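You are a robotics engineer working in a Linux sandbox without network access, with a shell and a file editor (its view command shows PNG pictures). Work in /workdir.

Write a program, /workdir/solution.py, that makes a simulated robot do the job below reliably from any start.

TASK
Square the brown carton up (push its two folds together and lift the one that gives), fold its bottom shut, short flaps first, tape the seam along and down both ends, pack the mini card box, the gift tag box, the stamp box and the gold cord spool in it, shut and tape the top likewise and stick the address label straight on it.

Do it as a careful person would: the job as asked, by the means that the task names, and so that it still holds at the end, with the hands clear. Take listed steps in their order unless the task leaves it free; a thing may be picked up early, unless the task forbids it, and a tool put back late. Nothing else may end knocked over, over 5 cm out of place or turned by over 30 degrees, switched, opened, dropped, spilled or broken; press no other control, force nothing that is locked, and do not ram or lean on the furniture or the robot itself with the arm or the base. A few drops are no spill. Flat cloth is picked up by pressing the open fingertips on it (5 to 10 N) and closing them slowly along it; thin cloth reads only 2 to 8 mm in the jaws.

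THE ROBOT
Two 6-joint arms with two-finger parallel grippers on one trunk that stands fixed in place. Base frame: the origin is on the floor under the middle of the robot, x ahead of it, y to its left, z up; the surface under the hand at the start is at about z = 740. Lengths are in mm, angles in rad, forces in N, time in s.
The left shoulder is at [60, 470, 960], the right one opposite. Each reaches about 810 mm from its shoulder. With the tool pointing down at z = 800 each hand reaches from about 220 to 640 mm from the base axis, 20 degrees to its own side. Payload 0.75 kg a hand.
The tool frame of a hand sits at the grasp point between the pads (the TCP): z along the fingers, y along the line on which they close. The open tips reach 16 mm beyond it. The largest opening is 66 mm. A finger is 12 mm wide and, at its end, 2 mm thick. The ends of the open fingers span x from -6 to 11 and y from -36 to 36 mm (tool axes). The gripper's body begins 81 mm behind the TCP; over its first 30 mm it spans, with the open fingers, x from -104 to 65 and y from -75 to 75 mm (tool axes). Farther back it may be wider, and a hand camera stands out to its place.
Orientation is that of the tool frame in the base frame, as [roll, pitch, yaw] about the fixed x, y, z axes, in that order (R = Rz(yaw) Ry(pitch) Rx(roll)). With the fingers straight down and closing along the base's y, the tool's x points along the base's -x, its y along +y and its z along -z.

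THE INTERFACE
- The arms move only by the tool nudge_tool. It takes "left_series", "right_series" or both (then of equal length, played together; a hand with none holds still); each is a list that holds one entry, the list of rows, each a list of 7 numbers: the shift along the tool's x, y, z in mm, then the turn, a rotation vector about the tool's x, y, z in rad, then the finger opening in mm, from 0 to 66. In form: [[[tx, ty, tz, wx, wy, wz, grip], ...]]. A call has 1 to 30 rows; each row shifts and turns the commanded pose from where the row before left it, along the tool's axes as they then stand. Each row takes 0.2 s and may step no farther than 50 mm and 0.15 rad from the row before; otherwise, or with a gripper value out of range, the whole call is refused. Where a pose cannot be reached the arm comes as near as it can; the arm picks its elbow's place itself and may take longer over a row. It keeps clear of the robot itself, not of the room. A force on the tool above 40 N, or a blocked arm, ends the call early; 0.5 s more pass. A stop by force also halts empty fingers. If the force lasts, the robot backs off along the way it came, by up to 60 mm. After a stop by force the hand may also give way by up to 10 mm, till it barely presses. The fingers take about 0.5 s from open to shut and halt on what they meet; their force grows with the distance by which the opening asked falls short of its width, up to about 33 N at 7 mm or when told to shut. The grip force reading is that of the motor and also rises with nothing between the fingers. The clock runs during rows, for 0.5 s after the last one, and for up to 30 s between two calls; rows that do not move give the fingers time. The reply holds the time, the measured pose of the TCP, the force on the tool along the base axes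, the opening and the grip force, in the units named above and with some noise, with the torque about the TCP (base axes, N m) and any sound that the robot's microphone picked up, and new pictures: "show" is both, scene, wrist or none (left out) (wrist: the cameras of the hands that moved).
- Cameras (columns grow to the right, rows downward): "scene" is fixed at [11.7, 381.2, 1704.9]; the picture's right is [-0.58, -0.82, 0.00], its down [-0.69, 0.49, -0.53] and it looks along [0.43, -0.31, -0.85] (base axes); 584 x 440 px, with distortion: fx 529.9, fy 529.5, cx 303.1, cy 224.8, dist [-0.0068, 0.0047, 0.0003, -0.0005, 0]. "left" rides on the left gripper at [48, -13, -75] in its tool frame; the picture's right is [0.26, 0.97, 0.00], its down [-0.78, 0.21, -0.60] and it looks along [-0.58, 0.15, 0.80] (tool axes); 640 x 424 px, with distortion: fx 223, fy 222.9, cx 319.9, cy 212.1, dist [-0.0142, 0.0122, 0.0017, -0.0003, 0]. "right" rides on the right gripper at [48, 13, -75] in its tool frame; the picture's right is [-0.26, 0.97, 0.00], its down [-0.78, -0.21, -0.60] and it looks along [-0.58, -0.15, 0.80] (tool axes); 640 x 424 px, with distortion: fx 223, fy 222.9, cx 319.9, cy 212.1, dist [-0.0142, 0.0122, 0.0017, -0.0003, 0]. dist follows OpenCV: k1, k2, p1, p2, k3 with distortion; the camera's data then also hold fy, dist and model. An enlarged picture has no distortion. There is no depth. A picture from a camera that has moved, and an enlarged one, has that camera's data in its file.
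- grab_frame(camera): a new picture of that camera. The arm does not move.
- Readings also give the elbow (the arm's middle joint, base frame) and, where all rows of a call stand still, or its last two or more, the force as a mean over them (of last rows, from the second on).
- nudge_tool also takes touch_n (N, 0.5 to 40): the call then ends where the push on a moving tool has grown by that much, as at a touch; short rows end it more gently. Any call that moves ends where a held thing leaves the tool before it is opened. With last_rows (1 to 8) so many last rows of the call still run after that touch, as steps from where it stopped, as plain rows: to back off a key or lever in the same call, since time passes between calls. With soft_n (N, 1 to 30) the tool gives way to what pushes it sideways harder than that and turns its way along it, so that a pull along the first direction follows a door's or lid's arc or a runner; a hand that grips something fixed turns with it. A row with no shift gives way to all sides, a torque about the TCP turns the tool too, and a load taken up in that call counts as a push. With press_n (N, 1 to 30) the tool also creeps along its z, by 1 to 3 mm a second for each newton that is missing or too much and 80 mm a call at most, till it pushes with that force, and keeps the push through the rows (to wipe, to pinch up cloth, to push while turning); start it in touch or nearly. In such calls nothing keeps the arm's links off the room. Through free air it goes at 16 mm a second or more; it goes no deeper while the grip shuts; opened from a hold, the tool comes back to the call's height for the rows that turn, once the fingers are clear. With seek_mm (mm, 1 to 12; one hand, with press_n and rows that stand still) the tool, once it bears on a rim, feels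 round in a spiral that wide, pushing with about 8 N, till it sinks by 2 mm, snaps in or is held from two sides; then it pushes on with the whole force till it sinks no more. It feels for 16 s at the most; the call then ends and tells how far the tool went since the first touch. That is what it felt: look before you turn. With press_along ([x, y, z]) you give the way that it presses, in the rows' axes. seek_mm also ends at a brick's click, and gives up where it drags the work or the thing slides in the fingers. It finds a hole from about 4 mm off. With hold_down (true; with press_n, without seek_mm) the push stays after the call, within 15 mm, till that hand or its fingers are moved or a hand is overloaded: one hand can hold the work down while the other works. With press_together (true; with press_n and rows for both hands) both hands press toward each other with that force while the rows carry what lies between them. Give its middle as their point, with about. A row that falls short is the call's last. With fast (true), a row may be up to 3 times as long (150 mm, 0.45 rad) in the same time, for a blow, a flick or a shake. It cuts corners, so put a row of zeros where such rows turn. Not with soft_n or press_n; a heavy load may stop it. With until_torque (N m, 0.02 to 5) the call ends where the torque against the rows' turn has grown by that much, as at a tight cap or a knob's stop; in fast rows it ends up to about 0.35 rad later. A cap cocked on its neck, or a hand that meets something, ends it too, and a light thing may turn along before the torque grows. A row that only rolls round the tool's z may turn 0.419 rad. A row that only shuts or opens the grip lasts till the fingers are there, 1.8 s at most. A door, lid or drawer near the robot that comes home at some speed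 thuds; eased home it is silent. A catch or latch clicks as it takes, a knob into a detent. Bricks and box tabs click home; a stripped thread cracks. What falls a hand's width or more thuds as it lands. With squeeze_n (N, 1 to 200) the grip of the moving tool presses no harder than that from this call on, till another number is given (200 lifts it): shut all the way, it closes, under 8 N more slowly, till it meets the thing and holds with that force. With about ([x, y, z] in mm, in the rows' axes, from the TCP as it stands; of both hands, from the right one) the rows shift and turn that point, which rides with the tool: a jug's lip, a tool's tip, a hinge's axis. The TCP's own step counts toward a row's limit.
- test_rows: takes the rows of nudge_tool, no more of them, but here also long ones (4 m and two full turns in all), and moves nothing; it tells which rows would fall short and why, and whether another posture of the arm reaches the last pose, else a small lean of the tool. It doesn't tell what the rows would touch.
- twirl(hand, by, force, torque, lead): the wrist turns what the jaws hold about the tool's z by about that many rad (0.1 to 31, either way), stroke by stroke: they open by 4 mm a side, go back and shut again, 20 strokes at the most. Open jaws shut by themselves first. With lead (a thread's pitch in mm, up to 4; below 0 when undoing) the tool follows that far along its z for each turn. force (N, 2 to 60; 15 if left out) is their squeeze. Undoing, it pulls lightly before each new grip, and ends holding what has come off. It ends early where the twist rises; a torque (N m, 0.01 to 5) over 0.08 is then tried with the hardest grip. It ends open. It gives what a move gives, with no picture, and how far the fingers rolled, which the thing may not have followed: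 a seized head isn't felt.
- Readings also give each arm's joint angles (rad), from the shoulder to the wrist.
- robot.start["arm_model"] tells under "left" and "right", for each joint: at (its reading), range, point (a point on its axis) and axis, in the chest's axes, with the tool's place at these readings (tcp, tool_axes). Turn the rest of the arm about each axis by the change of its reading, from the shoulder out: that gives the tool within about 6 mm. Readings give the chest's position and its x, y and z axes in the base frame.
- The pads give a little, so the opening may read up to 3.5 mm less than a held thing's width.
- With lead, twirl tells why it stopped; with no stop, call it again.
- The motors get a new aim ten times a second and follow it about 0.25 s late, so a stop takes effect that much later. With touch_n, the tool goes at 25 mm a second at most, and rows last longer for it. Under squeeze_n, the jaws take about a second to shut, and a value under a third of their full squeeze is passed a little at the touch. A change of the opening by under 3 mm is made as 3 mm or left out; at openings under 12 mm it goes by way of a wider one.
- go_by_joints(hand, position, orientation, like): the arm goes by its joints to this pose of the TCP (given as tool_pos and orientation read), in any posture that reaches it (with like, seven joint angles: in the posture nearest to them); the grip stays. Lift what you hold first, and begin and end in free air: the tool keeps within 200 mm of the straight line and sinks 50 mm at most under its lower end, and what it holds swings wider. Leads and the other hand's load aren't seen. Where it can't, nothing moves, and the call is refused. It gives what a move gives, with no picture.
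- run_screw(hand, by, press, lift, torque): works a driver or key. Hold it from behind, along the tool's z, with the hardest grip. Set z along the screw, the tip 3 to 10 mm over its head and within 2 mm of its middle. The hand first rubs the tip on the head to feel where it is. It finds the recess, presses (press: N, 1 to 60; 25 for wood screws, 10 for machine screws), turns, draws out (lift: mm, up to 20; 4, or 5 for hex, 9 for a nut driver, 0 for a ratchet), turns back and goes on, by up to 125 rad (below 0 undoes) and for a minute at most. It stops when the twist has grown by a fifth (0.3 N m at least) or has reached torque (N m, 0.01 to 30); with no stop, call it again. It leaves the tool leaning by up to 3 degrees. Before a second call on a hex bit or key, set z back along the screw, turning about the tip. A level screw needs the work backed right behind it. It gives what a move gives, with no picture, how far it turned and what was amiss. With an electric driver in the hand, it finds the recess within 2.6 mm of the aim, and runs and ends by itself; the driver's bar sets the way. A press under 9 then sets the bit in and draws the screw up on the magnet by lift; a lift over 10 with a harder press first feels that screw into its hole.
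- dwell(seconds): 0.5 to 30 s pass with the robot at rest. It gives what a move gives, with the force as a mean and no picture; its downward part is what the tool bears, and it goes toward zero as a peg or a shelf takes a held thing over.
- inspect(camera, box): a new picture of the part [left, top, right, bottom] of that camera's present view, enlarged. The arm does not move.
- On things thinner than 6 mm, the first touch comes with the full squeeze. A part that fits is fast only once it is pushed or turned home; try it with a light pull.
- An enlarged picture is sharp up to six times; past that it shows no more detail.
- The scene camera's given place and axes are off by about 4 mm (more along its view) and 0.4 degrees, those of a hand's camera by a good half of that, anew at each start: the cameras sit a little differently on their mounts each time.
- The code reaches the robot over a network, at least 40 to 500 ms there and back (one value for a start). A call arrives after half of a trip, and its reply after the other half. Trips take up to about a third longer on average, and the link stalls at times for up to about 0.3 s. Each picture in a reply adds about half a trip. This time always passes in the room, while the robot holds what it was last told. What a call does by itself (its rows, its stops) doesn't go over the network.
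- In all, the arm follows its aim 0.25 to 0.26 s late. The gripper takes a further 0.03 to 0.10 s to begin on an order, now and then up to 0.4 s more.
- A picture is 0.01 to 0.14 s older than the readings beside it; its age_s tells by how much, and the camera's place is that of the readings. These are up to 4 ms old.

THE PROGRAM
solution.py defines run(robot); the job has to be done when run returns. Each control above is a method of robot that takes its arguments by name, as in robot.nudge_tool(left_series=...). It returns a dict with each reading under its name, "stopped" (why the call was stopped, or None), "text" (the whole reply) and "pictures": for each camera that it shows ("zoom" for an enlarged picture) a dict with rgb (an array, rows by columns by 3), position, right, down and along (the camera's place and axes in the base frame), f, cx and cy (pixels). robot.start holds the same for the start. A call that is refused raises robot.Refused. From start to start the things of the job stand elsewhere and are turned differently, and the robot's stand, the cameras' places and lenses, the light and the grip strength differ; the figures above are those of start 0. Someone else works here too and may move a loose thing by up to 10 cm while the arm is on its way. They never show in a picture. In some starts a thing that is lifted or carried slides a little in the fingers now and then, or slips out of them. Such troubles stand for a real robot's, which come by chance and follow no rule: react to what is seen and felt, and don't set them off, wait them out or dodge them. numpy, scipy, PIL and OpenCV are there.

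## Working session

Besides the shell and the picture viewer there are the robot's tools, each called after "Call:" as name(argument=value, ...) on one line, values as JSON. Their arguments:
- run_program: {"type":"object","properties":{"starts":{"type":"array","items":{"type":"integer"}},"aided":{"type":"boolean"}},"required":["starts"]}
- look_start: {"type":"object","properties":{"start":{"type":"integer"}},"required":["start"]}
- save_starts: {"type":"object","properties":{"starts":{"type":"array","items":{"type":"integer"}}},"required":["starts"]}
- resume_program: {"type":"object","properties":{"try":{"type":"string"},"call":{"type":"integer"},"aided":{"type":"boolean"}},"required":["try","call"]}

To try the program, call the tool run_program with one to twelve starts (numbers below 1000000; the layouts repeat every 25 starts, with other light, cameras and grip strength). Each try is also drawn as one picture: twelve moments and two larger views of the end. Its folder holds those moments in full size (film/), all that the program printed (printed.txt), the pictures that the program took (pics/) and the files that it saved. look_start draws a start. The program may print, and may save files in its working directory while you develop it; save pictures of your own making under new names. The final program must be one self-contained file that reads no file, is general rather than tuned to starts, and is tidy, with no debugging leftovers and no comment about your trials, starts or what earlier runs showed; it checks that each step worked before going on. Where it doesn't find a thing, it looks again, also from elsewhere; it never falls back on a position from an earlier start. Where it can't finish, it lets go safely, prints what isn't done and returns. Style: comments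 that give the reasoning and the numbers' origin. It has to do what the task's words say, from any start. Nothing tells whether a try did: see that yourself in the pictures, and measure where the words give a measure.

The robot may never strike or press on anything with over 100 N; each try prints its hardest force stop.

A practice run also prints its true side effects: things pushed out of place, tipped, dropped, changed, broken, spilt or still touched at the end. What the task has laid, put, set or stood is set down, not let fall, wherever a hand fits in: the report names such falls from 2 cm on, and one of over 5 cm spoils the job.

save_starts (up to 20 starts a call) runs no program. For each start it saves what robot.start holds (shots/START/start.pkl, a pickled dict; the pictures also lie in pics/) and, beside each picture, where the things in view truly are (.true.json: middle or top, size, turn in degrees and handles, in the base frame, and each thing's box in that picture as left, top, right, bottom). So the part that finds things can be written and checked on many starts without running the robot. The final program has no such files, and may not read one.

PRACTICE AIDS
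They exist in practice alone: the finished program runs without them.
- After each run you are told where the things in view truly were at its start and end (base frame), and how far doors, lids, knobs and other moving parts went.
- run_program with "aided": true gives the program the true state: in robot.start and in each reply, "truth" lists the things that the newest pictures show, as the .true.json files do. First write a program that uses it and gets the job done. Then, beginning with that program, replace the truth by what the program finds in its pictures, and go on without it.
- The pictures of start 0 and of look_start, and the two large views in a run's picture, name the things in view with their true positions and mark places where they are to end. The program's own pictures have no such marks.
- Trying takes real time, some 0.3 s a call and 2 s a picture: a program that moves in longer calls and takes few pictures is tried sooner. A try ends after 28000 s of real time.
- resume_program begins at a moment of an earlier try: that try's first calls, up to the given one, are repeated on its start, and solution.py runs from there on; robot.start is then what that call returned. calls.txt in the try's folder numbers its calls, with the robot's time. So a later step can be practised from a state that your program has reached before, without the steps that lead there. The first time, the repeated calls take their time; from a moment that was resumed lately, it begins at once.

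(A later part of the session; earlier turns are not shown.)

```bash
cd /workdir && sed -n 430,850p src/h_job.py
```

```text
        self.rig.fingers(**dict.fromkeys(HANDS, 20))
        self.let_go(paths, (1, 3))

    def plan_short(self, hand, held, first, second):
        """Cost, the holder's pose, the other hand's poses at these angles, and the lever of its second push."""
        carton, holder, wall = self.carton, HANDS[hand == "left"], self.facing(0)[hand]
        W, corner = carton.wall(wall)[:3, :3], 1 if held == (wall + 1) % 4 else -1
        cost, hold = self.plan({holder: self.pinch(held, [corner * a for a in (70, 55, 40)], [carton])}, [carton], [held])
        if hold is None:
            return np.inf, None, None, None
        # The open tube gives way by 10 degrees, till the flap comes down between the long walls and squares it.
        giving = carton.skew - corner * 10 * DEG * (carton.folds[1, 1] < 1)
        skews = np.r_[np.interp(first, [0, 15, 60, 100], [carton.skew, giving, giving, np.pi / 2]), [np.pi / 2] * len(second)]
        cartons = [carton.sheared(skew, held).but(folds={wall: a * DEG}) for skew, a in zip(skews, first + second)]
        scenes = [self.scene(c, more=[box(c.flap(i), [-10, -LONG / 2, 30], [10, LONG / 2, FLAP + 8]) for i in (1, 3)],
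                             other=(holder, hold[holder][0])) for c in cartons]

        def pushing(choice):
            lean, twist, aside, reach = choice
            poses = []
            for c, (y, z) in zip(cartons, [(64, 68)] * len(first) + [(aside, reach)] * len(second)):
                along = W @ [-np.tan(np.interp(c.folds[0, wall] / DEG, [0, 149], [32, 0]) * DEG), corner * np.tan(lean * DEG), -1]
                poses.append(tip_pose(at(c.flap(wall), [BOARD / 2 + 2, corner * y, z]), axes(along, y=rz(twist * DEG) @ W[:, 0])))
            return poses

        options = [(abs(lean - 15) / 30 + (50 - aside) / 30 + (58 - reach) / 12, (lean, twist + half, aside, reach)) for lean in range(5, 31, 5)
                   for twist in range(-45, 46, 15) for half in (0, 180) for aside in (50, 42, 34) for reach in (58, 52, 46)]
        more, choice = choose(self.rig.arms[hand], options, pushing, scenes, 0.0)
        more -= 5 * W[:, 0] @ carton.wall(held)[:3, 0]      # at a narrow corner the flap would jam on the held one
        NOTE("short", hand, held, cost, more, choice)
        return (cost + more, hold[holder][0], pushing(choice), choice[-1]) if choice else (np.inf, None, None, None)

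    def fold_short(self, hand, deep):
        """Crease a short flap. The carton slides or shears more easily than a flap bends, so the other hand holds a long
        flap, and the first push is slow and near their common corner. A deep second one, nearer to the fold, where the
        hand has room, takes the flap on down into the carton, so that it stays level when let go."""
        rig, carton = self.rig, self.carton
        holder, wall = HANDS[hand == "left"], self.facing(0)[hand]
        first, second = [-14, 15, 35, 60, 80, 100], [42, 65, 90, 110, 125, 138, 151] if deep else [42]
        _, hold, poses, reach = min((self.plan_short(hand, held, first, second) for held in (1, 3)), key=lambda plan: plan[0])
        if poses is None:
            raise Trouble("the hands have no room to fold a short flap")
        rig.arms[holder].grip, rig.arms[hand].grip = 36, 0
        self.approach(**{holder: hold, hand: poses[0]})
        rig.settle(*HANDS, tries=1)
        rig.fingers(squeeze=20, rows=6, **{holder: 0})
        torques = np.r_[np.interp(first, [0, 15, 135], [0, 250, 500]) / 68, np.interp(second, [55, 110, 149], [0, 430, 530]) / reach]
        forces = [-force * carton.flap(wall, a * DEG)[:3, 0] for a, force in zip(first + second, torques)]
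        pushes = [rig.arms[hand].pressing(T, force) for T, force in zip(poses, forces)]
        holds = [rig.arms[holder].pressing(hold, -force * [1, 1, 0]) for force in forces]
        self.move(speed=10, **{hand: pushes[1:4], holder: holds[1:4]})
        TELL(self, "60")
        self.move(speed=30, rest=5, **{hand: pushes[4:6], holder: holds[4:6]})
        TELL(self, "first")
        self.move(speed=80, **{hand: [poses[4], poses[3], poses[2], poses[6]], holder: hold})
        if deep:
            self.move(speed=45, rest=25, **{hand: pushes[7:], holder: holds[7:]})
            TELL(self, "creased")
            self.move(speed=80, **{hand: [poses[-3], poses[-5], poses[-6]], holder: hold})
        self.carton = carton.but(folds={wall: SPRING_BACK * max(first + second) * DEG})
        self.move(speed=80, rest=1, **{hand: rig.arms[hand].aim @ pose(-80 * Z)})
        rig.fingers(**{holder: 36})
        self.move(speed=80, **{holder: hold @ pose(-55 * Z)})
        self.see_carton()

    def crease_short(self, packed):
        for hand in HANDS[::-1]:
            self.fold_short(hand, deep=hand == "right" or not packed)

    def crease_long(self, packed):
        """Fold both long flaps down and let them go. They wedge fast on short flaps that stand 5 degrees above level."""
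        rig, walls, S = self.rig, self.facing(1), self.seam_frame()

        def folding(hand, wait=0):
            first = self.carton.folds[0, walls[hand]] / DEG - 8
            return self.push, walls[hand], [first] * (1 + wait) + [a for a in (-12, 8, 25, 45, 65, 80, 91) if a > first + 10], [0, -20, 20]

        closing = folding("right", wait=2 * packed)
        count = len(closing[2])
        if packed:
            # The flap over the pile could not be creased, so the left hand holds it till the first long flap lies on it.
            wall = 0 if self.carton.wall(0)[:3, 0] @ S[:3, 0] < 0 else 2
            first = self.carton.folds[0, wall] / DEG - 8
            sense = np.sign(self.carton.wall(wall)[:3, 1] @ S[:3, 1])
            holding = self.push, wall, [first, (first + ON_GOODS) / 2] + [ON_GOODS] * (count - 2), [30 * sense, 38 * sense]
        else:
            holding = self.pinch, walls["left"], [self.carton.folds[0, walls["left"]] / DEG] * count, [0, -20, 20]
        paths = self.bend({"left": holding, "right": closing}, bearing=HANDS)
        if packed:
            self.carton = self.carton.but(folds={wall: np.pi / 2})
        else:
            rig.fingers(left=24)
        self.move(left=[rig.left.now @ pose(-15 * Z), rig.left.now @ pose(-110 * Z)], speed=80)
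        self.let_go(paths | self.bend({"left": folding("left")}), (1, 3))

    def hold_shut(self):
        """Press both creased long flaps down with the left hand, a fingertip on each, clear of where the tape begins."""
        rig, left, S = self.rig, self.rig.left, self.seam_frame()
        R = min((axes(S[:3, :3] @ [np.sin(40 * DEG), 0, -np.cos(40 * DEG)], y=s * S[:3, 1]) for s in (1, -1)),
                key=lambda R: abs(left.solve(pose(S[:3, 3], R))[5]))
        rest = self.carton.folds[0, [1, 3]].min() / DEG
        reach = 60.0    # from the folds; the jaws close as these spots near each other, so that the pads need not slide
        for angle in (rest - 12, rest + 8, (rest + 98) / 2, 90):
            T = tip_pose(at(S, [-40, 0, reach * np.cos(angle * DEG)]), R)
            left.grip = min(OPEN, SHORT + BOARD - 2 * reach * np.sin(angle * DEG))
            if angle < rest:
                self.travel(rest=1, left=shifted(T, 40 * Z))
                self.confirm()
                self.move(left=T, speed=80, rest=1)
                rig.settle("left")
            else:
                self.move(left=left.pressing(T, -2 * flap_torque(1, angle - rest) / reach * Z - 5 * (angle == 90) * Z), speed=40, rest=1)
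        self.carton = self.carton.but(folds=dict.fromkeys(range(4), np.pi / 2))
        self.carton = SEE_CARTON(self, "held shut", self.shots(HANDS + ("scene",), self.carton.outline()), self.carton)

    # -- Tape ---------------------------------------------------------------

    def plan_gun(self, G):
        """The grip, and tool poses from the lying gun to the gun upright in the air; it is tipped up over its nose."""
        nose = at(G, [5, -8, -GUN_HEIGHT])

        def raising(choice, shares=(0.33, 0.65)):
            tilt, lean, elevation, veer = choice
            upright = rotvec(gun_pose(Z, elevation, rz(veer * DEG) @ -G[:3, 0])[:3, :3] @ G[:3, :3].T)
            poses = [turn_about(nose, upright * s) @ G @ gun_grip(tilt) for s in (*shares, 1)]
            return [G @ turn_about([0, 31, -10], lean * DEG * X) @ gun_grip(tilt)] + poses[:-1] + [shifted(poses[-1], [-20, 0, 110])]

        options = [(abs(tilt) / 15 + lean / 5 + abs(elevation - 45) / 40 + abs(veer + 15) / 50, (tilt, lean, elevation, veer))
                   for tilt in (0, -5, -10) for lean in range(2, 15) for elevation in (45, 60) for veer in (0, -15, -30)]
        choice = self.pick("right", options, raising, self.scene(without=["gun"]), "take up the tape gun", 22.0)
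        return gun_grip(choice[0]), raising(choice, np.linspace(0.02 * choice[1], 0.65, 10))

    def bend_wrist(self, flipped):
        """High above the table, let the right wrist go over to its other posture."""
        arm = self.rig.right
        T = pose([400, -380, 1080], axes([0.2, 0.5, -0.8], y=-Y if arm.flipped else Y))
        self.travel(right=T)
        arm.flipped = flipped
        q = arm.solve(T @ pose(R=rz(np.pi)))
        self.ran(any(self.rig.jump("right", q) and np.abs(arm.q - q).max() < 0.15 for _ in range(3)))

    def see_gun(self):
        self.travel(rest=2, right=self.vantage("right", at(self.G, GUN_MIDDLE), -150, 62, 340))
        SEE_GUN(self, "gun", self.shots(("right", "scene"), box_corners(gun_boxes(self.G))))

    def take_gun(self):
        rig, arm = self.rig, self.rig.right
        arm.grip = 44
        if not arm.flipped:
            self.bend_wrist(True)
        self.travel(rest=2, right=self.plan_gun(self.G)[1][0] @ pose(-90 * Z))
        SEE_GUN(self, "gun near", self.shots(["right"], box_corners(gun_boxes(self.G))))
        self.grip, poses = self.plan_gun(self.G)
        self.gun_way = [T @ inv(self.grip) for T in poses]
        self.travel(right=poses[0] @ pose(-90 * Z))
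        del self.things["gun"]
        rig.move(right=poses[0] @ pose(-35 * Z), rest=1)
        rig.settle("right")
        rig.move(right=poses[0], speed=60, rest=1)
        rig.settle("right")
        rig.fingers(right=0, squeeze=200)
        middle = at(inv(self.grip), GUN_MIDDLE)
        arm.load = (0.25, middle)
        rig.move(right=poses[1:-1], speed=80, spin=0.4, rest=1)
        arm.load = (0.45, middle)
        arm.carried = np.c_[at(inv(self.grip), gun_balls()[:, :3]), gun_balls()[:, 3:]]
        rig.move(right=poses[-1], speed=80, spin=0.4, rest=1)

    def seam_frame(self):
        """Frame on the middle of the shut end, with x along the seam and away from the robot."""
        T = self.carton.T
        return pose(T[:3, 3] + (WALL_HALF[1] + BOARD) * Z, axes(Z, x=T[:3, 0] * np.sign(T[0, 0])))

    def gun_aim(self, S, along, up, elevation, push_along=0.0, push_up=0.0):
        """The aim that has the roller's middle at this place of the seam frame, pushing with this force."""
        G = gun_pose(at(S, [along, 0, up]), elevation, -S[:3, 0])
        force = S[:3, :3] @ [push_along, 0, push_up]
        # Beyond 0.4 N m the handle prises the jaws apart, and the gun turns in them by 25 degrees for each N m.
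        held = at(G, GUN_HELD)
        torque = G[:3, 2] @ (np.cross(G[:3, 3] - held, -force) + np.cross(at(G, GUN_MIDDLE) - held, -4.4 * Z)) / 1000
        T = G @ turn_about(GUN_HELD, -np.sign(torque) * max(0.0, abs(torque) - 0.4) * 25 * DEG * Z) @ self.grip
        return self.rig.right.pressing(T, force, at(inv(T), G[:3, 3]))

    def tape(self):
        rig, left = self.rig, self.rig.left
        S = self.seam_frame()

        def go(*stops, speed=40):
            rig.move(right=[self.gun_aim(S, *stop) for stop in stops], speed=speed, rest=1)
            if TRACE: TELL(self, str(stops[-1])); gfix(self, False, False)

        self.travel(right=self.gun_aim(S, 160, 40, 102))
        for _ in range(2):
            rig.move(right=self.gun_aim(S, 145, 25, 102), rest=1)
            rig.settle("right")
            SEE_HELD(self, "held gun", self.shots(HANDS + ("scene",), box_corners(gun_boxes(rig.right.now @ inv(self.grip))[:5])))
        rig.move(right=self.gun_aim(S, 145, -45, 108), rest=1)
        rig.settle("right")
        go((125, -45, 108, -4), (125, -45, 108, -5.5))
        go((125, -8, 108, -5.5))
        go((125, 0, 105, -2.5), (124, 10, 102, -1.5), (118, 19, 102, -0.5), (102, 19, 100))
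        go((100, 12, 100, 0, -7), (20, 12, 95, 0, -7))
        rig.move(left=[left.now @ pose(-15 * Z), shifted(left.now @ pose(-30 * Z), S[:3, :3] @ [-10, 70, 30])], speed=80, rest=1)
        left.grip = 0
        R = self.pick("left", stances(S[:3, :3] @ [0, -1, -1], 20), lambda R: [tip_pose(at(S, [30, 55, 2]), R)],
                      self.scene(without=["carton"], other=("right", None)), "hold the carton")
        hold = tip_pose(at(S, [30, 55, 2]), R)
        rig.move(left=[hold @ pose(-50 * Z), shifted(hold, 10 * Z), left.pressing(hold, -14 * Z)], speed=100, rest=1)
        go((-40, 12, 80, 0, -7), (-108, 12, 50, 0, -7), speed=60)
        go((-122, 12, 45, 0, -5), (-145, 10, 35), (-145, -10, 30), (-138, -38, 30))
        go((-125, -38, 30, 2.5), (-125, -38, 30, 5))
        go((-125, -52, 30, 5))
        NOTE("heard", rig.heard)
        rig.heard = ""
        for elevation in (44, 48, 52, 56, 60, 64):
            go((-125 - (elevation - 44) / 5, -52, elevation, 5))
            if "snap" in rig.heard:
                break
        go((-170, -50, 50), (-170, 60, 60), speed=80)
        rig.move(left=[hold, hold @ pose(-60 * Z)], speed=60)
        NOTE("heard", rig.heard)

    def put_gun(self):
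        rig, arm = self.rig, self.rig.right
        poses = [G @ self.grip for G in self.gun_way]
        self.travel(right=poses[-1])
        rig.move(right=poses[-2], speed=80, spin=0.4)
        arm.load, arm.carried = (0.25, arm.load[1]), None
        rig.move(right=poses[-3::-1], speed=80, spin=0.4, rest=1)
        arm.load = None
        rig.fingers(right=44)
        rig.move(right=poses[0] @ pose(-90 * Z), speed=100)
        self.things["gun"] = gun_boxes(self.G)

    # -- Goods --------------------------------------------------------------

    def see_goods(self):
        points = box_corners([b for name in self.goods for b in self.things[name]])
        self.travel(rest=2, left=self.vantage("left", points.mean(0), 160, 62, 340))
        SEE_GOODS(self, "goods", self.shots(("left", "scene"), points))

    def pack(self, name):
        """Set one of the goods down in its corner of the carton."""
        rig, arm, carton = self.rig, self.rig.left, self.carton
        size, (along, aside, height) = np.array(GOODS[name][0], float), GOODS[name][1]
        G = self.goods[name]
        near = np.sign(carton.T[:3, 0] @ (arm.chain.shoulder - carton.T[:3, 3]))
        slot = carton.T @ pose([near * along, aside, BOARD - WALL_HALF[0] + height], rz(np.pi * (near * along < 0)))
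        outward = np.sign(near * along * aside)

        def carrying(choice):
            spin, offset, lean, tilt = choice
            grip = tip_pose([offset, 0, size[2] - 15], axes(ry(-lean * DEG) @ -Z, x=X))
            take = G @ pose(R=rz(spin * DEG)) @ grip
            # The hand's rail is nearly as wide as the carton, so the hand leans till the rail is in the middle.
            put = slot @ turn_about([0, -outward * size[1] / 2, 0], outward * tilt * DEG * X) @ grip
            return [take, take @ pose(-60 * Z)] + [shifted(put, up * Z) for up in (190 - height, 120, 80, 40, 0)]

        spins = range(0, 360, 30) if size[0] == size[1] else (0, 180)
        options = [(abs(offset) / 25 + lean / 60 + abs(tilt - 14) / 10, (spin, offset, lean, tilt)) for spin in spins
                   for offset in ((0,) if size[0] == size[1] else (-14, 0, 14)) for lean in (0, 8, 16, 24) for tilt in (10, 14, 18, 22)]
        width = min(OPEN, size[1] + 14)
        scene = self.scene(without=[name, "tray"])
        cost, choice = choose(arm, options, carrying, scene, width, steady=False)
        NOTE("pack", name, cost, choice); WHY(arm, carrying(choice), scene, width)
        take, over, above, *_, put = carrying(choice)
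        arm.grip = OPEN
        self.travel(rest=2, left=over)
        SEE_GOODS(self, "good near " + name, self.shots(["left"], box_corners(self.things[name])))
        rig.move(left=take @ pose(-25 * Z), rest=1)
        rig.settle("left")
        rig.move(left=take, speed=60, rest=1)
        rig.fingers(left=0, squeeze=10, rows=6)
        del self.things[name], self.goods[name]
        rig.move(left=shifted(take, 70 * Z), speed=100)
        held = inv(take) @ G
        arm.grip, arm.carried = 0, np.c_[at(held, good_balls(size)[:, :3]), good_balls(size)[:, 3:]]
        self.travel(left=above)
        rig.settle("left")
        SEE_PACKED(self, "above " + name, self.shots(HANDS, None))
        rig.move(left=shifted(put, 25 * Z), speed=110, rest=1)
        rig.settle("left", tries=1)
        rig.move(left=put, speed=50, rest=1)
        rig.fingers(left=width)
        arm.carried = None
        rig.move(left=[shifted(put, 30 * Z), above], speed=120, rest=2)
        SEE_PACKED(self, "packed " + name, self.shots(HANDS, self.carton.outline()))
        GOOD(self, name, "left")

    # -- Label --------------------------------------------------------------

    def see_label(self):
        points = at(self.label, [[x, y, 0] for x in (-20, 140) for y in (-65, 65)])
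        self.travel(rest=2, right=self.vantage("right", points.mean(0), 180, 55, 280))
        SEE_LABEL(self, "label", self.shots(("right", "scene"), points))

    def stick_label(self):
        """Pinch the label by the end that sticks out of the feeder, and lay it on the right long flap, free end first."""
        rig, left, right, S = self.rig, self.rig.left, self.rig.right, self.seam_frame()
        pinch = np.array([13.0, 0, 0])
        free = LABEL[0] - pinch[0]

        def holding(frame, pitch, slant, side):
            return frame @ turn_about(pinch, pitch * DEG * Y) @ tip_pose(pinch, axes(level(slant * DEG), y=side * Z))

        def place(slant):
            """Frame of the label on the carton; it points the way that has the hand come from the right."""
            return S @ pose([0, -LABEL[1] / 2 - 2, 0], rz(np.pi * (slant < 0))) @ pose(-LABEL[0] / 2 * X)

        def hanging(pitch):
            return (pitch + 16 * np.cos(pitch * DEG)) * DEG

        def laying(choice):
            """The hand goes round the label's free end, which stays put. It ends 16 mm up, with the label curving down to
            the flap in an arc, and 4 mm of slack."""
            _, pitch, slant, side = choice
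            p = pitch * DEG
            flat = free - 16 * (p - np.sin(p)) / (1 - np.cos(p)) - 4
            arc = np.linspace([free, hanging(pitch)], [np.hypot(flat, 16), np.arctan2(16, flat)], 4)
            return [holding(place(slant) @ pose([free - r * np.cos(a), 0, r * np.sin(a) + up]), pitch, slant, side)
                    for (r, a), up in zip([arc[0], *arc], (30, 0, 0, 0, 0))]

        def taking(choice):
            pitch, _, slant, side = choice
            return [holding(self.label @ pose(d), pitch, slant, side) for d in ([-25, -25 * np.tan(slant * DEG / 2), 0], [0, 0, 0], [12, 0, 50], [15, 0, 140])]

        options = [((pitch / 35) ** 2 + lay / 30 + abs(abs(slant) - 45) / 40, (pitch, lay, slant, side)) for pitch in (15, 22, 30, 38, 46, 54)
                   for lay in (30, 38, 46) for slant in (-60, -45, -30, -15, 15, 30, 45, 60) for side in (1, -1)]
        cost, choice = choose(right, options, lambda c: taking(c) + laying(c), self.scene(), 8.0, steady=False)
        if choice is None:
            raise Trouble("the right hand has no room to take the label")
        NOTE("label", cost, choice); WHY(right, taking(choice) + laying(choice), self.scene(), 8.0)
        before, take, *lifted = taking(choice)
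        right.grip = 18
        self.approach(back=20, right=before)
        rig.settle("right")
        SEE_LABEL(self, "label near", self.shots(["right"], at(self.label, [[x, y, 0] for x in (-20, 120) for y in (-50, 50)])))
        self.move(right=take, speed=30, rest=1)
        rig.fingers(right=0, squeeze=15, rows=6)
        self.move(right=lifted, speed=50, rest=1)
        sheet = inv(lifted[-1]) @ shifted(self.label, self.label[:3, :3] @ [15, 0, 140]) @ turn_about(pinch, hanging(choice[0]) * Y)
        right.carried = np.array([[*at(sheet, [x, y, 0]), 12, 8] for x in (60, 105) for y in (-30, 30)])
        over, *down = laying(choice)
        self.travel(right=shifted(over, 20 * Z))
        right.carried = None
        self.move(right=over, speed=50, rest=2)
        rig.settle("right")
        SEE_PACKED(self, "label over", self.shots(HANDS, np.vstack([self.carton.outline(), over[:3, 3]])))
        self.move(right=down, speed=25, rest=1)
        LAB(self, "down")
        L = place(choice[2])

        def dabbing(R, spots):
            return [tip_pose(at(L, [*spot, 0]), R) for spot in spots]

        def dab(arm, poses):
            """Wiping would drag the carton along, so the fingertips press spot after spot."""
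            self.move(speed=70, **{arm.name: [P for T in poses for P in (
                shifted(T, 7 * Z), arm.pressing(T, -6 * Z), arm.pressing(T, -8 * Z), shifted(T, 7 * Z))]})

        spots = [(104, 0), (104, 24), (104, -24), (80, 0)]
        R = self.pick("left", stances(-Z, 40), lambda R: dabbing(R, spots), self.scene(without=["carton"], other=("right", None)), "press the label")
        *first, hold = dabbing(R, spots)
        left.grip = 0
        self.travel(left=shifted(first[0], 40 * Z))
        dab(left, first)
        self.move(left=[shifted(hold, 7 * Z), left.pressing(hold, -7 * Z)], speed=70, rest=1)
        rig.fingers(right=8)
        self.move(right=[shifted(down[-1], L[:3, :3] @ d) for d in ([-25, 0, 2], [-45, 0, 15])], speed=30, rest=1)
        LAB(self, "pulled")
        self.move(right=right.aim @ pose(-40 * Z), left=shifted(hold, 60 * Z))
        self.see_carton()
        spots = [(x, 0) for x in np.linspace(106, 7, 8)]
        options = [(cost, R) for cost, R in stances(-Z, 40, closing=L[:3, 1]) if abs(R[2, 1]) < 0.02]
        (_, R), arm = min(((choose(arm, options, lambda R: dabbing(R, spots[::7]), self.scene(without=["carton"]), 56.0), arm)
                           for arm in (left, right)), key=lambda plan: plan[0][0])
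        if R is None:
            raise Trouble("the hands have no room to press the label on")
        arm.grip = 18
        self.travel(**{arm.name: shifted(dabbing(R, spots)[0], 30 * Z)})
        dab(arm, dabbing(R, spots))
        rig.fingers(**{arm.name: 56})
        dab(arm, dabbing(R, spots[::-1]))
        self.move(**{arm.name: shifted(arm.aim, 40 * Z)})
        LAB(self, "done")
        self.see_carton()

    # -- The whole job ------------------------------------------------------

    def seal(self, packed):
        self.swing((420, -10), -35)
        self.crease_long(packed)
        checkpoint(self, "long%d" % packed)
        self.see_gun()
        self.hold_shut()
        self.take_gun()
        self.tape()
        self.put_gun()
        self.bend_wrist(False)
        self.see_carton()

    def turn_over(self):
        self.carton = self.carton.upended()
        self.roll()
        self.stand_up()

    def fill(self):
        self.swing((395, 50), -90)
        self.flare()
        for name in GOODS:
            self.see_goods()
            self.pack(name)

    def steps(self):
        return [("survey", self.survey), ("room", self.make_room), ("square", self.square_up), ("up", self.stand_up),
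                ("swung", lambda: self.swing((400, 0), -90)), ("flared", self.flare), ("short", lambda: self.crease_short(False)), ("bottom", lambda: self.seal(False)),
                ("over", self.turn_over), ("filled", self.fill), ("creased", lambda: self.crease_short(True)), ("top", lambda: self.seal(True)),
                ("label", lambda: (self.see_label(), self.stick_label()))]
```

```bash
cd /workdir && cat src/x_dev.py src/x_truth.py src/x_exp.py; cat off.py; cat b.sh lg.sh lq.sh
```

```text
import re, pickle, os, sys, json, traceback, time as _time
np.set_printoptions(linewidth=200, suppress=True, precision=2)
_dbg = []
def DEBUG(d): _dbg.append(d)
class Spy:
    """Counts calls and keeps the newest truth."""
    def __init__(self, robot, n=0):
        self._r, self.n, self.start, self.Refused, self.truth, self.log = robot, n, robot.start, robot.Refused, {}, []
        self.since = {}; self._take(robot.start)
    def _take(self, r):
        self.last = r
        if 'time_s' in r: self.t = r['time_s']
        if r.get('pictures'):
            self.fresh = {t['name']: t for t in r.get('truth') or []}
            self.truth.update(self.fresh); self.since.update(self.fresh)
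        else: self.since = {}
    def __getattr__(self, name):
        f = getattr(self._r, name)
        def g(**kw):
            r = f(**kw); self.n += 1; self._take(r)
            extra = [l for l in r['text'].split('\n') if not re.fullmatch(r'stops so far: \d+, the hardest at \d+ N', l) and not l.startswith(('left_', 'right_', 'time_s', 'chest', 'left joints', 'right joints'))]
            if name == 'nudge_tool' and extra: print('   [call %d] %s' % (self.n, ' | '.join(extra)[:300]))
            return r
        return g
def dump(obj):
    if isinstance(obj, (Rig, Arm, Chain, View)) or type(obj).__name__ in ('Job', 'Carton', 'Gun'):
        return ('#obj', type(obj).__name__, {k: dump(v) for k, v in obj.__dict__.items() if k not in ('robot', 'left', 'right') and not callable(v)})
    if isinstance(obj, dict): return {k: dump(v) for k, v in obj.items()}
    if isinstance(obj, (list, tuple)): return type(obj)(dump(v) for v in obj)
    return obj
def undump(d):
    if isinstance(d, tuple) and len(d) == 3 and isinstance(d[0], str) and d[0] == '#obj':
        o = object.__new__(globals()[d[1]]); o.__dict__.update(undump(d[2]))
        if d[1] == 'Arm': o.__dict__.setdefault('flipped', False)
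        if d[1] == 'Rig': o.left, o.right = o.arms['left'], o.arms['right']
        return o
    if isinstance(d, dict): return {k: undump(v) for k, v in d.items()}
    if isinstance(d, (list, tuple)): return type(d)(undump(v) for v in d)
    return d

def checkpoint(job, name):
    """Save the state so that a later run can resume here."""
    n = job.rig.robot.n
    pickle.dump(dump(dict(job=job, n=n, truth=job.rig.robot.truth)), open('ck_%s.pkl' % name, 'wb'))
    print('== checkpoint %s at call %d, t=%.1f' % (name, n, job.rig.robot.t))
def restore(robot, run, name):
    d = undump(pickle.load(open('/workdir/runs/%s/%s.pkl' % (run, 'ck_' + name if isinstance(name, str) else 'see_%03d' % name), 'rb'))); d.setdefault('n', name)
    job = d['job']; job.rig.robot = Spy(robot, d['n']); job.rig.robot.truth = d['truth'] | job.rig.robot.truth
    for h, a in job.rig.arms.items():
        was = a.read_q; a.read(robot.start)
        if np.abs(was - a.read_q).max() > 0.01: print('!! resume mismatch', h, was, a.read_q)
    return job
def keep(name, obj): pickle.dump(dump(obj), open(name + '.pkl', 'wb'))
def tell(rig, label='', look=True):
    """Print the carton's true state."""
    if look: rig.look('scene')
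    T = rig.robot.fresh; s = label + ' [%d]' % rig.robot.n
    if 'brown carton' in T: c = T['brown carton']; s += ' C %s yaw %s tilt %s' % (c['centre'], c['yaw'], c['tilt'])
    if 'brown carton inside' in T: s += ' in %s' % T['brown carton inside']['top']
    for n, t in sorted(T.items()):
        if 'now' in t and abs(t['now']) > 0.5 and n not in ('brown carton back wall',): s += ' %s=%d' % (''.join(w[0] if w not in ('back',) else 'K' for w in n.split()[2:]), t['now'])
    for h, a in rig.arms.items(): s += ' |%s d%s F%s w%.0f' % (h[0], np.round(a.now[:3, 3] - a.aim[:3, 3]), np.round(a.force), a.width)
    print(s)
def gun_truth(rig):
    t = rig.robot.fresh.get('red tape gun'); return t and {k: t[k] for k in ('centre', 'yaw', 'tilt', 'handles') if k in t}

import builtins
def print(*a, **k):
    if os.path.basename(sys.argv[0]).startswith('robot_link') or 'robot_link' in str(sys.modules.get('__main__')):
        with open('log.txt', 'a') as f: builtins.print(*a, **k, file=f)
        if not str(a[0] if a else '').startswith(('TROUBLE', 'Not done', 'Done')): return
    builtins.print(*a, **k)

WALLS = ('right', 'back', 'left', 'front')
def sym(c, k):
    """the 4 relabelings of a carton (each is its own inverse)"""
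    if k & 1: c = c.upended()
    if k & 2: c = Carton(c.T @ pose(R=rz(np.pi)), c.skew, c.folds[:, [2, 3, 0, 1]])
    return c
def true_carton(guess, T):
    def res(x, c0):
        c = Carton(c0.T @ pose(x[:3], rot(x[3:6] / 100)), c0.skew + x[6] / 100, c0.folds); r = [x * 0.003]
        for i, w in enumerate(WALLS):
            t = T.get('brown carton' if i == 3 else 'brown carton %s wall' % w)
            if t: r.append(c.wall(i)[:3, 3] - t['centre'])
            if t and 'axis' in t: r.append(30 * np.cross(c.T[:3, 2], t['axis']))
            if t and i in (0, 2): r.append([2 * (c.skew / DEG - t['now'])])
            if t and i == 1: r.append([2 * (180 - c.skew / DEG - t['now'])])
            for e, n in enumerate(('bottom', 'top')):
                t = T.get('brown carton %s %s flap' % (w, n))
                if t: r += [c.flap(i, end=e)[:3, 3] - t['pivot'], 0.5 * (at(c.flap(i, t['now'] * DEG, e), [0, 0, 40]) - t['centre'])]
        return np.concatenate(r)
    fits = [(least_squares(res, np.zeros(7), args=(sym(guess, k),), method='lm' if len(res(np.zeros(7), guess)) > 7 else 'trf'), k) for k in range(4)]
    f, k = min(fits, key=lambda f: f[0].cost + 1e-3 * (f[0].x ** 2).sum()); c0 = sym(guess, k); x = f.x
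    c = Carton(c0.T @ pose(x[:3], rot(x[3:6] / 100)), c0.skew + x[6] / 100, c0.folds); seen = np.zeros((2, 4))
    for i, w in enumerate(WALLS):
        for e, n in enumerate(('bottom', 'top')):
            t = T.get('brown carton %s %s flap' % (w, n))
            if t: c.folds[e, i] = t['now'] * DEG; seen[e, i] = 1
    return sym(c, k), sym(Carton(c.T, c.skew, seen), k).folds, f.cost
def cstr(c, seen=np.ones((2, 4))):
    f = lambda e: ','.join('%d' % round(a / DEG) if s else '?' for a, s in zip(c.folds[e], seen[e]))
    return 'K%s hd %.0f up%s skew %.0f F0[%s] F1[%s]' % (np.round(c.T[:3, 3]), heading(c.T[:3, 0]) / DEG, np.round(c.T[2, :3] / DEG), c.skew / DEG, f(0), f(1))
def TELL(job, label, guess=None, look=True):
    rig = job.rig
    if look: rig.look('scene')
    c, seen, cost = true_carton(guess or job.carton, rig.robot.fresh)
    s = '%s [%d] %s' % (label, rig.robot.n, cstr(c, seen)) + (' cost %.0f' % cost if cost > 12 else '')
    for h, a in rig.arms.items(): s += ' |%s d%s w%.0f' % (h[0], np.round(a.now[:3, 3] - a.aim[:3, 3]), a.width)
    print(re.sub(r'\.(?=[ \]])', '', re.sub(r' +', ' ', s)).replace('[ ', '[').replace('-0 ', '0 ').replace('-0]', '0]'))
    return c
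def NOTE(*a):
    def f(v):
        if isinstance(v, np.ndarray) and v.shape == (3, 3): return 'z%s y%s' % (np.round(v[:, 2], 2), np.round(v[:, 1], 2))
        if isinstance(v, tuple): return '(' + ','.join(f(u) for u in v) + ')'
        return '%.2f' % v if isinstance(v, float) else str(v)
    print('  ', *map(f, a))
def true_things(job, T):
    fr = lambda t: pose([*t['centre'][:2], TABLE], rz(t['yaw'] * DEG))
    for n, k, top in (('goods tray', 'tray', 10), ('label feeder', 'feeder', 78), ('shirt basket', 'basket', 125)):
        if n in T: s = np.array(T[n]['size']) / 2; job.things[k] = [box(fr(T[n]), [-s[0], -s[1], 0], [s[0], s[1], top])]
    if 'red tape gun' in T: job.G = fr(T['red tape gun']) @ pose([142, -48.5, 30]); job.things['gun'] = gun_boxes(job.G)
    if 'address label' in T: a = (T['address label']['yaw'] + 90) * DEG; job.label = pose(np.array(T['address label']['centre']) - 57 * level(a), rz(a))
    job.goods = getattr(job, 'goods', {})
    for n in GOODS:
        if n in T: job.goods[n] = shifted(fr(T[n]), (T[n]['foot_top_z'][0] - TABLE) * Z); job.things[n] = good_boxes(n, job.goods[n])
    if 'brown carton' in T and job.carton is None: job.carton = lying_carton(fr(T['brown carton']), 2 * DEG)
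def leaflet_box(job, P):
    m = np.median(P, 0); n = np.linalg.svd(P - m)[2][2]; n *= -np.sign(n[0])
    job.things['leaflet'] = [box(pose(m, axes(n, y=Z)), [-230, -170, -5], [230, 170, 5])]
def WHY(arm, poses, scenes, width=0.0):
    Q = []
    for T in poses: Q.append(arm.solve(T))
    M, r, w = arm_balls(arm, Q, width); out = []
    for k, (m, q) in enumerate(zip(M, Q)):
        sc = scenes if isinstance(scenes, Obstacles) else scenes[k]
        s = r + w - sc.distance(m); i = s.argmax()
        if s[i] > 1 or strain(arm, q) > 0.3: out.append('#%d short %.0f ball%s at%s strain %.1f%s' % (k, s[i], np.round(at(inv(poses[k]), m[i])).astype(int), np.round(m[i]).astype(int), strain(arm, q), np.round(q / DEG).astype(int)))
    for o in out[:4]: print('      ', re.sub(' +', ' ', o))
def GOOD(job, name, label):
    rig = job.rig; rig.look('left'); t = rig.robot.fresh.get(name); a = rig.left
    print('   ', label, t and (t['centre'], 'in carton', np.round(at(inv(job.carton.T), t['centre'])), t['yaw'], t['tilt'], t['foot_top_z']), 'd', np.round(a.now[:3, 3] - a.aim[:3, 3]), 'w', a.width)
TRACE = True

def LAB(job, label):
    rig = job.rig; rig.look('scene', at(job.seam_frame(), [[i * 130, j * 100, k] for i in (-1, 1) for j in (-1, 1) for k in (-20, 40)])); t = rig.robot.fresh.get('address label'); c = rig.robot.fresh.get('brown carton')
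    print('   ', label, rig.robot.n, t and (np.round(at(inv(job.seam_frame()), t['centre'])), t['yaw'], t['tilt'], t['foot_top_z']), c and (c['centre'], c['yaw']), *['%s d%s' % (h[0], np.round(a.now[:3, 3] - a.aim[:3, 3])) for h, a in rig.arms.items()])

def RECORD(job, kind, views, **more):
    rig = job.rig; T = dict(rig.robot.since)
    keep('see_%03d' % rig.robot.n, dict(kind=kind, views=views, truth=T, job=job, **more)); return T
def SEE_CARTON(job, kind, views, guess):
    T = RECORD(job, kind, views, guess=guess)
    c, seen, cost = true_carton(guess, T)
    if kind != 'confirm': print('%s [%d] %s' % (kind, job.rig.robot.n, re.sub(r'\.(?=[ \]])', '', re.sub(' +', ' ', cstr(c, seen)))) + (' cost %.0f' % cost if cost > 12 else ''), 'off %.0f' % np.linalg.norm(c.outline() - guess.outline(), axis=1).max())
    return c
def _note_moves(job, T):
    for n, t in T.items():
        was = job.__dict__.setdefault('seen_at', {}).get(n)
        if 'carton' not in n and 'centre' in t:
            if was is not None and np.linalg.norm(np.array(t['centre']) - was) > 8: print('   MOVED', n, was, t['centre'])
            job.seen_at[n] = t['centre']
def SEE_ALL(job, views):
    rig = job.rig; T = RECORD(job, 'survey', views); T = rig.robot.truth
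    print('   missing', [n for n in ['brown carton', 'goods tray', 'label feeder', 'shirt basket', 'red tape gun', 'address label', *GOODS] if n not in T])
    true_things(job, T); _note_moves(job, T); job.see_carton()
def SEE_GUN(job, kind, views):
    T = RECORD(job, kind, views); T = {n: T[n] for n in T if n == 'red tape gun'}; true_things(job, T); _note_moves(job, T)
def SEE_GOODS(job, kind, views):
    T = RECORD(job, kind, views); T = {n: T[n] for n in T if n in job.goods}; true_things(job, T); _note_moves(job, T)
def SEE_LABEL(job, kind, views):
    T = RECORD(job, kind, views); T = {n: T[n] for n in T if n in ('address label', 'label feeder')}; true_things(job, T); _note_moves(job, T)
def SEE_PACKED(job, kind, views): RECORD(job, kind, views)
def SEE_HELD(job, kind, views):
    job.rig.robot.fresh = RECORD(job, kind, views); gfix(job)
TRACE = False
def tip(p,z,x=None,y=None): return tip_pose(p,axes(z,x=x,y=y))
def gunpose(p,eps,t=-X):
    a=np.cross(Z,t); return pose(p,axes(a,x=-(np.cos(eps*DEG)*t+np.sin(eps*DEG)*Z)))
def gerr(job):
    rig=job.rig; g=gun_truth(rig); G=rig.right.now@inv(job.grip)
    if g:
        c,h=at(inv(G),g['centre']),at(inv(G),g['handles'][0]); d=c-h
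        print('      gun err',np.round(c-[-142,48.5,-1]),'swivel %.1f pry %.1f'%(np.arctan2(d[2],d[0])/DEG,np.arctan2(d[1],d[0])/DEG-10.25),'roller',np.round(G[:3,3]))
def gfix(job,look=False,take=True):
    rig=job.rig
    if look: rig.look('scene')
    g=gun_truth(rig)
    if not g: print('no gun'); return
    H=rig.right.now; P=at(inv(H),[g['centre'],g['handles'][0]]); P0=np.array([[-142,48.5,-1],[-236,33,-1]]); g0=gun_grip(0)
    def f(x):
        G=inv(g0)@pose(x[:3])@turn_about(GUN_HELD,[0,x[3]/100,x[4]/100]); return G
    x=least_squares(lambda x:np.r_[(at(f(x),P0)-P).ravel(),x[:3]*.1],np.zeros(5)).x
    job.grip=inv(f(x)) if take else job.grip; c=job.carton; far=c.T[:3,0]*np.sign(c.T[0,0]); F=pose(c.T[:3,3],axes(Z,x=far)); G=inv(F)@H@f(x)
    print('      gun t%.0f'%rig.robot.t,np.round(x[:3]),'swivel %.1f pry %.1f'%(-x[3]/100/DEG,x[4]/100/DEG),'roller',np.round(G[:3,3]),'axis',np.round(G[:3,2]/DEG),'elev %.0f'%(np.arctan2(-G[2,0],G[0,0])/DEG),'F',rig.right.force)

def tracer(job, when, snap, step=3):
    """split plays into pieces and call snap() after each while when() holds"""
    rig = job.rig; play = rig.play
    def spy(joints, **o):
        if not when(): return play(joints, **o)
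        n = len(next(iter(joints.values())))
        for k in range(0, n, step):
            if not play({h: q[k:k + step] for h, q in joints.items()}, **o): return False
            snap()
        return True
    rig.play = spy
def sheet(ims, cols, size=(320, 240), name='a'):
    ims = [cv2.resize(i, size, interpolation=cv2.INTER_AREA)[..., ::-1] for i in ims]; ims += [ims[0] * 0] * (-len(ims) % cols)
    cv2.imwrite('/workdir/v/%s.png' % name, np.vstack([np.hstack(ims[i:i + cols]) for i in range(0, len(ims), cols)]))
# offline access to the library
import os
for _p in sorted(os.listdir('/workdir/src')):
    if _p.endswith('.py') and (_p[0]<'x' or _p in('x_dev.py','x_truth.py','x_exp.py')): exec(compile(open('/workdir/src/'+_p).read(),'/workdir/src/'+_p,'exec'))
def load(p): return undump(pickle.load(open(p,'rb')))
def save(name,ims,cols=3,scale=1):
    H=max(i.shape[0] for i in ims); W=max(i.shape[1] for i in ims)
    ims=[cv2.copyMakeBorder(i,0,H-i.shape[0],0,W-i.shape[1],0) for i in ims]
    while len(ims)%cols: ims.append(np.zeros((H,W,3),np.uint8))
    m=np.vstack([np.hstack(ims[i:i+cols]) for i in range(0,len(ims),cols)])
    if scale!=1: m=cv2.resize(m,None,fx=scale,fy=scale,interpolation=cv2.INTER_AREA if scale<1 else cv2.INTER_CUBIC)
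    cv2.imwrite('/workdir/v/'+name+'.png',m[:,:,::-1])
def dots(im,uv,c=(0,255,255),r=1):
    for u in np.reshape(uv,(-1,2)):
        if abs(u).max()<3e3: cv2.circle(im,(int(u[0]*16),int(u[1]*16)),int(r*16),c,-1,cv2.LINE_AA,4)
import glob
if 'Job' not in globals():
    class Job: pass
def pic(path,rig,name):
    from dv import loadpic
    p=loadpic(path)
    if name=='scene': return View(p,rig.scene_pose,name)
    a=rig.arms[name]; q=a.chain.inverse(camera_pose(p)@inv(a.camera),flip=False)
    return View(p,a.chain.forward(q+a.offset)@a.camera@a.mount,name)
def rect(v,T,xr,yr,st=0.5,grid=20):
    """view drawn on the x-y plane of T, with a grid"""
    u,w=np.meshgrid(np.arange(xr[0],xr[1],st),np.arange(yr[1],yr[0],-st)); im=sample(v.rgb,v.project(at(T,np.stack([u,w,0*u],-1)))).copy()
    ov=im.copy()
    for x in range(int(np.ceil(xr[0]/grid))*grid,xr[1],grid):
        c=int((x-xr[0])/st); ov[:,c]=(0,255,255); cv2.putText(im,str(x),(c+1,10),0,0.33,(255,255,255),1)
    for y in range(int(np.ceil((yr[0]+1)/grid))*grid,yr[1]+1,grid):
        c=int((yr[1]-y)/st); ov[c]=(0,255,255); cv2.putText(im,str(y),(1,c-1),0,0.33,(255,255,255),1)
    return cv2.addWeighted(im,0.75,ov,0.25,0)
python3 build.py a_geom.py b_kin.py c_rig.py d_cal.py e_plan.py f_things.py h_job.py x_dev.py x_truth.py x_exp.py x_main.py
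for d in runs/$1*; do echo "#### $d"; grep -v 'pick look\|  plan ' $d/log.txt | cut -c1-${2:-150} | sed 's/== checkpoint/==/; s/  */ /g'; done
for d in runs/$1*; do echo "#### $d"; grep -v 'pick \|  plan \|heard\|^  *#\|^==\|slide\|swing\|floor\|^20 \| short ' $d/log.txt | awk '/^carton/ && $NF<22 {next} {print}' | sed 's/  */ /g; s/F1\[[^]]*\]//; s/up\[[^]]*\]//' | cut -c1-${2:-130}; done
```

```bash
cd /workdir && for s in 31 47; do echo "## $s"; grep -n 'heard\|gun t' runs/072_start$s/log.txt | cut -c1-170; done; ls runs | tail -8; cat runs/076*/log.txt | cut -c1-160 | head -70
```

```text
## 31
88:      gun t468 [ 7. -0.  5.] swivel 4.0 pry 1.2 roller [148.  16.  76.] axis [ -1. -57.  -6.] elev 101 F [ 0.3  0.4 -8.5]
89:      gun t470 [7. 0. 5.] swivel 3.4 pry 0.7 roller [143.   3.  80.] axis [ -0. -57.  -1.] elev 103 F [  1.2   2.  -10.2]
90:   [call 241] heard: rip
91:   [call 242] heard: rip
92:   [call 244] heard: rip, rip, rip
94:   [call 247] heard: rip, rip, rip, rip
95:   [call 249] heard: rip
96:   heard heard: ripheard: ripheard: rip, rip, ripheard: rip, rip, rip, ripheard: rip
97:   [call 252] heard: snap
98:   heard heard: snap
189:      gun t1015 [6. 1. 5.] swivel 8.0 pry 1.2 roller [148.   3.  75.] axis [ -0. -57.  -2.] elev 101 F [ 5.5  1.6 -3.8]
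190:      gun t1018 [6. 0. 5.] swivel 8.7 pry 0.9 roller [143.  -3.  80.] axis [  0. -57.   1.] elev 103 F [ 12.    5.  -10.6]
191:   [call 538] heard: rip, snap, rip
192:   [call 541] heard: snap
194:   heard heard: snapheard: rip, snap, ripheard: snap
195:   heard 
## 47
86:      gun t480 [7. 4. 4.] swivel 7.9 pry 1.1 roller [152.   4.  73.] axis [ -0. -57.  -2.] elev 101 F [11.7  5.6 -7.6]
87:      gun t483 [7. 4. 3.] swivel 8.2 pry 1.2 roller [145.  -1.  79.] axis [  0. -57.   0.] elev 102 F [ 2.5  0.5 -9.3]
88:   [call 242] heard: rip
89:   [call 243] heard: rip
90:   [call 245] heard: rip, rip, rip
92:   [call 248] heard: rip, rip, rip, rip
93:   [call 250] heard: snap, rip
94:   heard heard: ripheard: ripheard: rip, rip, ripheard: rip, rip, rip, ripheard: snap, rip
95:   [call 253] heard: snap
96:   heard heard: snap
182:      gun t1046 [8. 3. 5.] swivel 6.3 pry 1.0 roller [151.   7.  72.] axis [ -1. -57.  -3.] elev 101 F [-10.6  -3.3  -1.7]
183:      gun t1053 [8. 4. 6.] swivel 6.7 pry 0.9 roller [145.  -2.  79.] axis [ -0. -57.   0.] elev 102 F [11.6  6.  -7.3]
184:   [call 542] heard: rip, snap, rip
185:   [call 543] heard: snap, rip
186:   [call 545] heard: snap
188:   heard heard: snapheard: rip, snap, ripheard: snap, ripheard: snap
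189:   heard 
070_start31
071_start47
072_start31
072_start47
073_start47
074_start47
075_start47
076_start47
      gun t1053 [8. 3. 5.] swivel 6.4 pry 0.9 roller [145.  -2.  77.] axis [ -0. -57.   0.] elev 102 F [ 8.4  4.  -8.9]
wall 108 5.5 12 -45
   [call 543] heard: rip, snap, rip
go (125, -45, 108, -5.5) rip, snap, rip [24. -9. -3.] 26.5
      gun t1064 [10.  6.  5.] swivel 4.8 pry 17.5 roller [131.   3.  -4.] axis [ -1. -57.  -1.] elev 106 F [ 9.2 -1.4 -9.9]
   [call 545] heard: snap, rip, rip
go (125, -12, 108, -5.5) snap, rip, rip [21. -5. -5.] 26.7
      gun t1068 [10.  6.  6.] swivel 4.7 pry 18.9 roller [131.   6.  26.] axis [ -1. -57.  -1.] elev 104 F [  4.4  -2.8 -10.2]
   [call 548] heard: snap
go (160, 100, 105) snap [-1.  3. -4.] 21.9
      gun t1073 [16.  5.  6.] swivel 3.4 pry 2.1 roller [163.  12. 140.] axis [ -1. -57.  -3.] elev 104 F [ -0.1   0.1 -10.4]
wall 108 4.5 40 -45
   [call 553] heard: rip, snap, rip
go (125, -45, 108, -4.5) rip, snap, rip [20. -7. -4.] 25.1
      gun t1081 [17.  7.  6.] swivel 2.0 pry 14.3 roller [131.   2.  -3.] axis [ -1. -57.  -1.] elev 106 F [ 13.5   1.5 -10.3]
go (125, -12, 108, -4.5)  [16. -5. -6.] 25.4
      gun t1083 [17.  8.  6.] swivel 1.8 pry 14.9 roller [130.   5.  28.] axis [ -0. -57.  -1.] elev 105 F [  2.2  -2.4 -11.8]
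   [call 558] heard: snap
go (160, 100, 105) snap [ 2.  1. -4.] 21.9
      gun t1088 [21.  4.  5.] swivel -0.9 pry 1.4 roller [156.  16. 147.] axis [ -2. -57.  -4.] elev 106 F [  1.3   0.9 -10.3]
wall 125 5.5 40 -45
   [call 564] heard: rip
go (125, -45, 125, -5.5) rip [25. -9. -0.] 25.4
      gun t1097 [22.  9.  6.] swivel -1.4 pry 15.1 roller [129.   3.  -2.] axis [  0. -57.  -1.] elev 123 F [-3.  -4.8 -2. ]
   [call 566] heard: rip
go (125, -12, 125, -5.5) rip [22. -8. -2.] 25.7
      gun t1100 [21. 10.  6.] swivel -2.3 pry 16.2 roller [131.   5.  28.] axis [ -0. -57.  -1.] elev 122 F [  6.4  -1.8 -11.9]
   [call 569] heard: snap
go (160, 100, 105) snap [ 4. -0. -0.] 21.9
      gun t1105 [28.  4.  4.] swivel -6.3 pry 2.1 roller [163.  19. 147.] axis [ -2. -57.  -5.] elev 105 F [ 3.4  0.9 -9.8]
wall 140 6 40 -45
   [call 574] heard: rip
go (125, -45, 140, -6) rip [ 24. -12.   2.] 24.8
      gun t1114 [26. 10.  5.] swivel -5.4 pry 13.7 roller [129.  -3.  -4.] axis [  2. -57.  -0.] elev 137 F [-9.5 -5.8 -0.2]
   [call 576] heard: snap, rip, snap, rip
go (125, -12, 140, -6) snap, rip, snap, rip [ 21. -11.  -7.] 25.4
      gun t1116 [26. 11.  5.] swivel -6.0 pry 15.5 roller [129.  -3.  16.] axis [  2. -57.  -0.] elev 136 F [ 16.8  -0.7 -11.4]
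   [call 579] heard: snap
go (160, 100, 105) snap [-1.  1. -3.] 21.9
      gun t1121 [32.  5.  1.] swivel -11.4 pry 2.3 roller [158.  19. 147.] axis [ -1. -57.  -5.] elev 105 F [ 1.7  0.  -8.7]
wall 140 8 40 -45
   [call 585] heard: rip, snap, rip
go (125, -45, 140, -8) rip, snap, rip [ 33. -13.   6.] 27.3
      gun t1132 [31. 15.  2.] swivel -9.6 pry 20.2 roller [130.  -3.  -8.] axis [  3. -57.  -1.] elev 136 F [-7.2 -6.3  0.4]
go (125, -12, 140, -8)  [ 30. -15.  -7.] 28.1
      gun t1134 [31. 16.  3.] swivel -9.2 pry 21.9 roller [131.  -9.   8.] axis [  4. -57.  -0.] elev 135 F [ 19.6  -1.1 -12. ]
   [call 590] heard: snap
go (160, 100, 105) snap [-1.  1. -2.] 21.9
      gun t1140 [41.  5. -4.] swivel -17.3 pry 1.7 roller [154.  23. 145.] axis [ -2. -57.  -6.] elev 106 F [ 4.7  2.  -7.2]
wall 108 7 40 -45
   [call 594] heard: rip
go (125, -45, 108, -7) rip [ 32. -10.   3.] 28.6
      gun t1147 [41. 19. -3.] swivel -16.7 pry 22.4 roller [133.   1.   1.] axis [  3. -57.  -1.] elev 107 F [-6.2 -6.5 -3.3]
   [call 596] heard: rip
go (125, -12, 108, -7) rip [ 32. -10.  -5.] 28.9
      gun t1149 [40. 20. -3.] swivel -16.9 pry 22.8 roller [133.  -0.  27.] axis [  3. -57.  -1.] elev 108 F [  6.6  -3.1 -11.5]
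   [call 599] heard: snap
go (160, 100, 105) snap [ 0. -0. -4.] 22.4
      gun t1154 [48.  8. -9.] swivel -21.9 pry 6.7 roller [174.  17. 136.] axis [ -1. -57.  -5.] elev 100 F [ 1.2  0.1 -9.5]
top 1
go (15, 8, 100, 0, -1)  [ 0.  0. -2.] 21.6
      gun t1161 [ 47.   5. -11.] swivel -26.2 pry 2.8 roller [ 2. 16. 63.] axis [ -2. -57.  -4.] elev 104 F [10.9  6.5 -6.3]
top 2
go (15, 8, 100, 0, -2)  [ 1. -0. -1.] 21.6
      gun t1170 [ 47.   4. -11.] swivel -25.2 pry 2.4 roller [-1. 11. 62.] axis [ -2. -57.  -2.] elev 104 F [10.1  6.3 -6.3]
top 3
go (15, 8, 100, 0, -3)  [ 0. -1.  2.] 21.6
      gun t1180 [ 47.   4. -11.] swivel -25.2 pry 2.3 roller [-2. 11. 62.] axis [ -2. -57.  -2.] elev 104 F [ 9.9  7.  -3.5]
top 4
   [call 618] heard: rip
```

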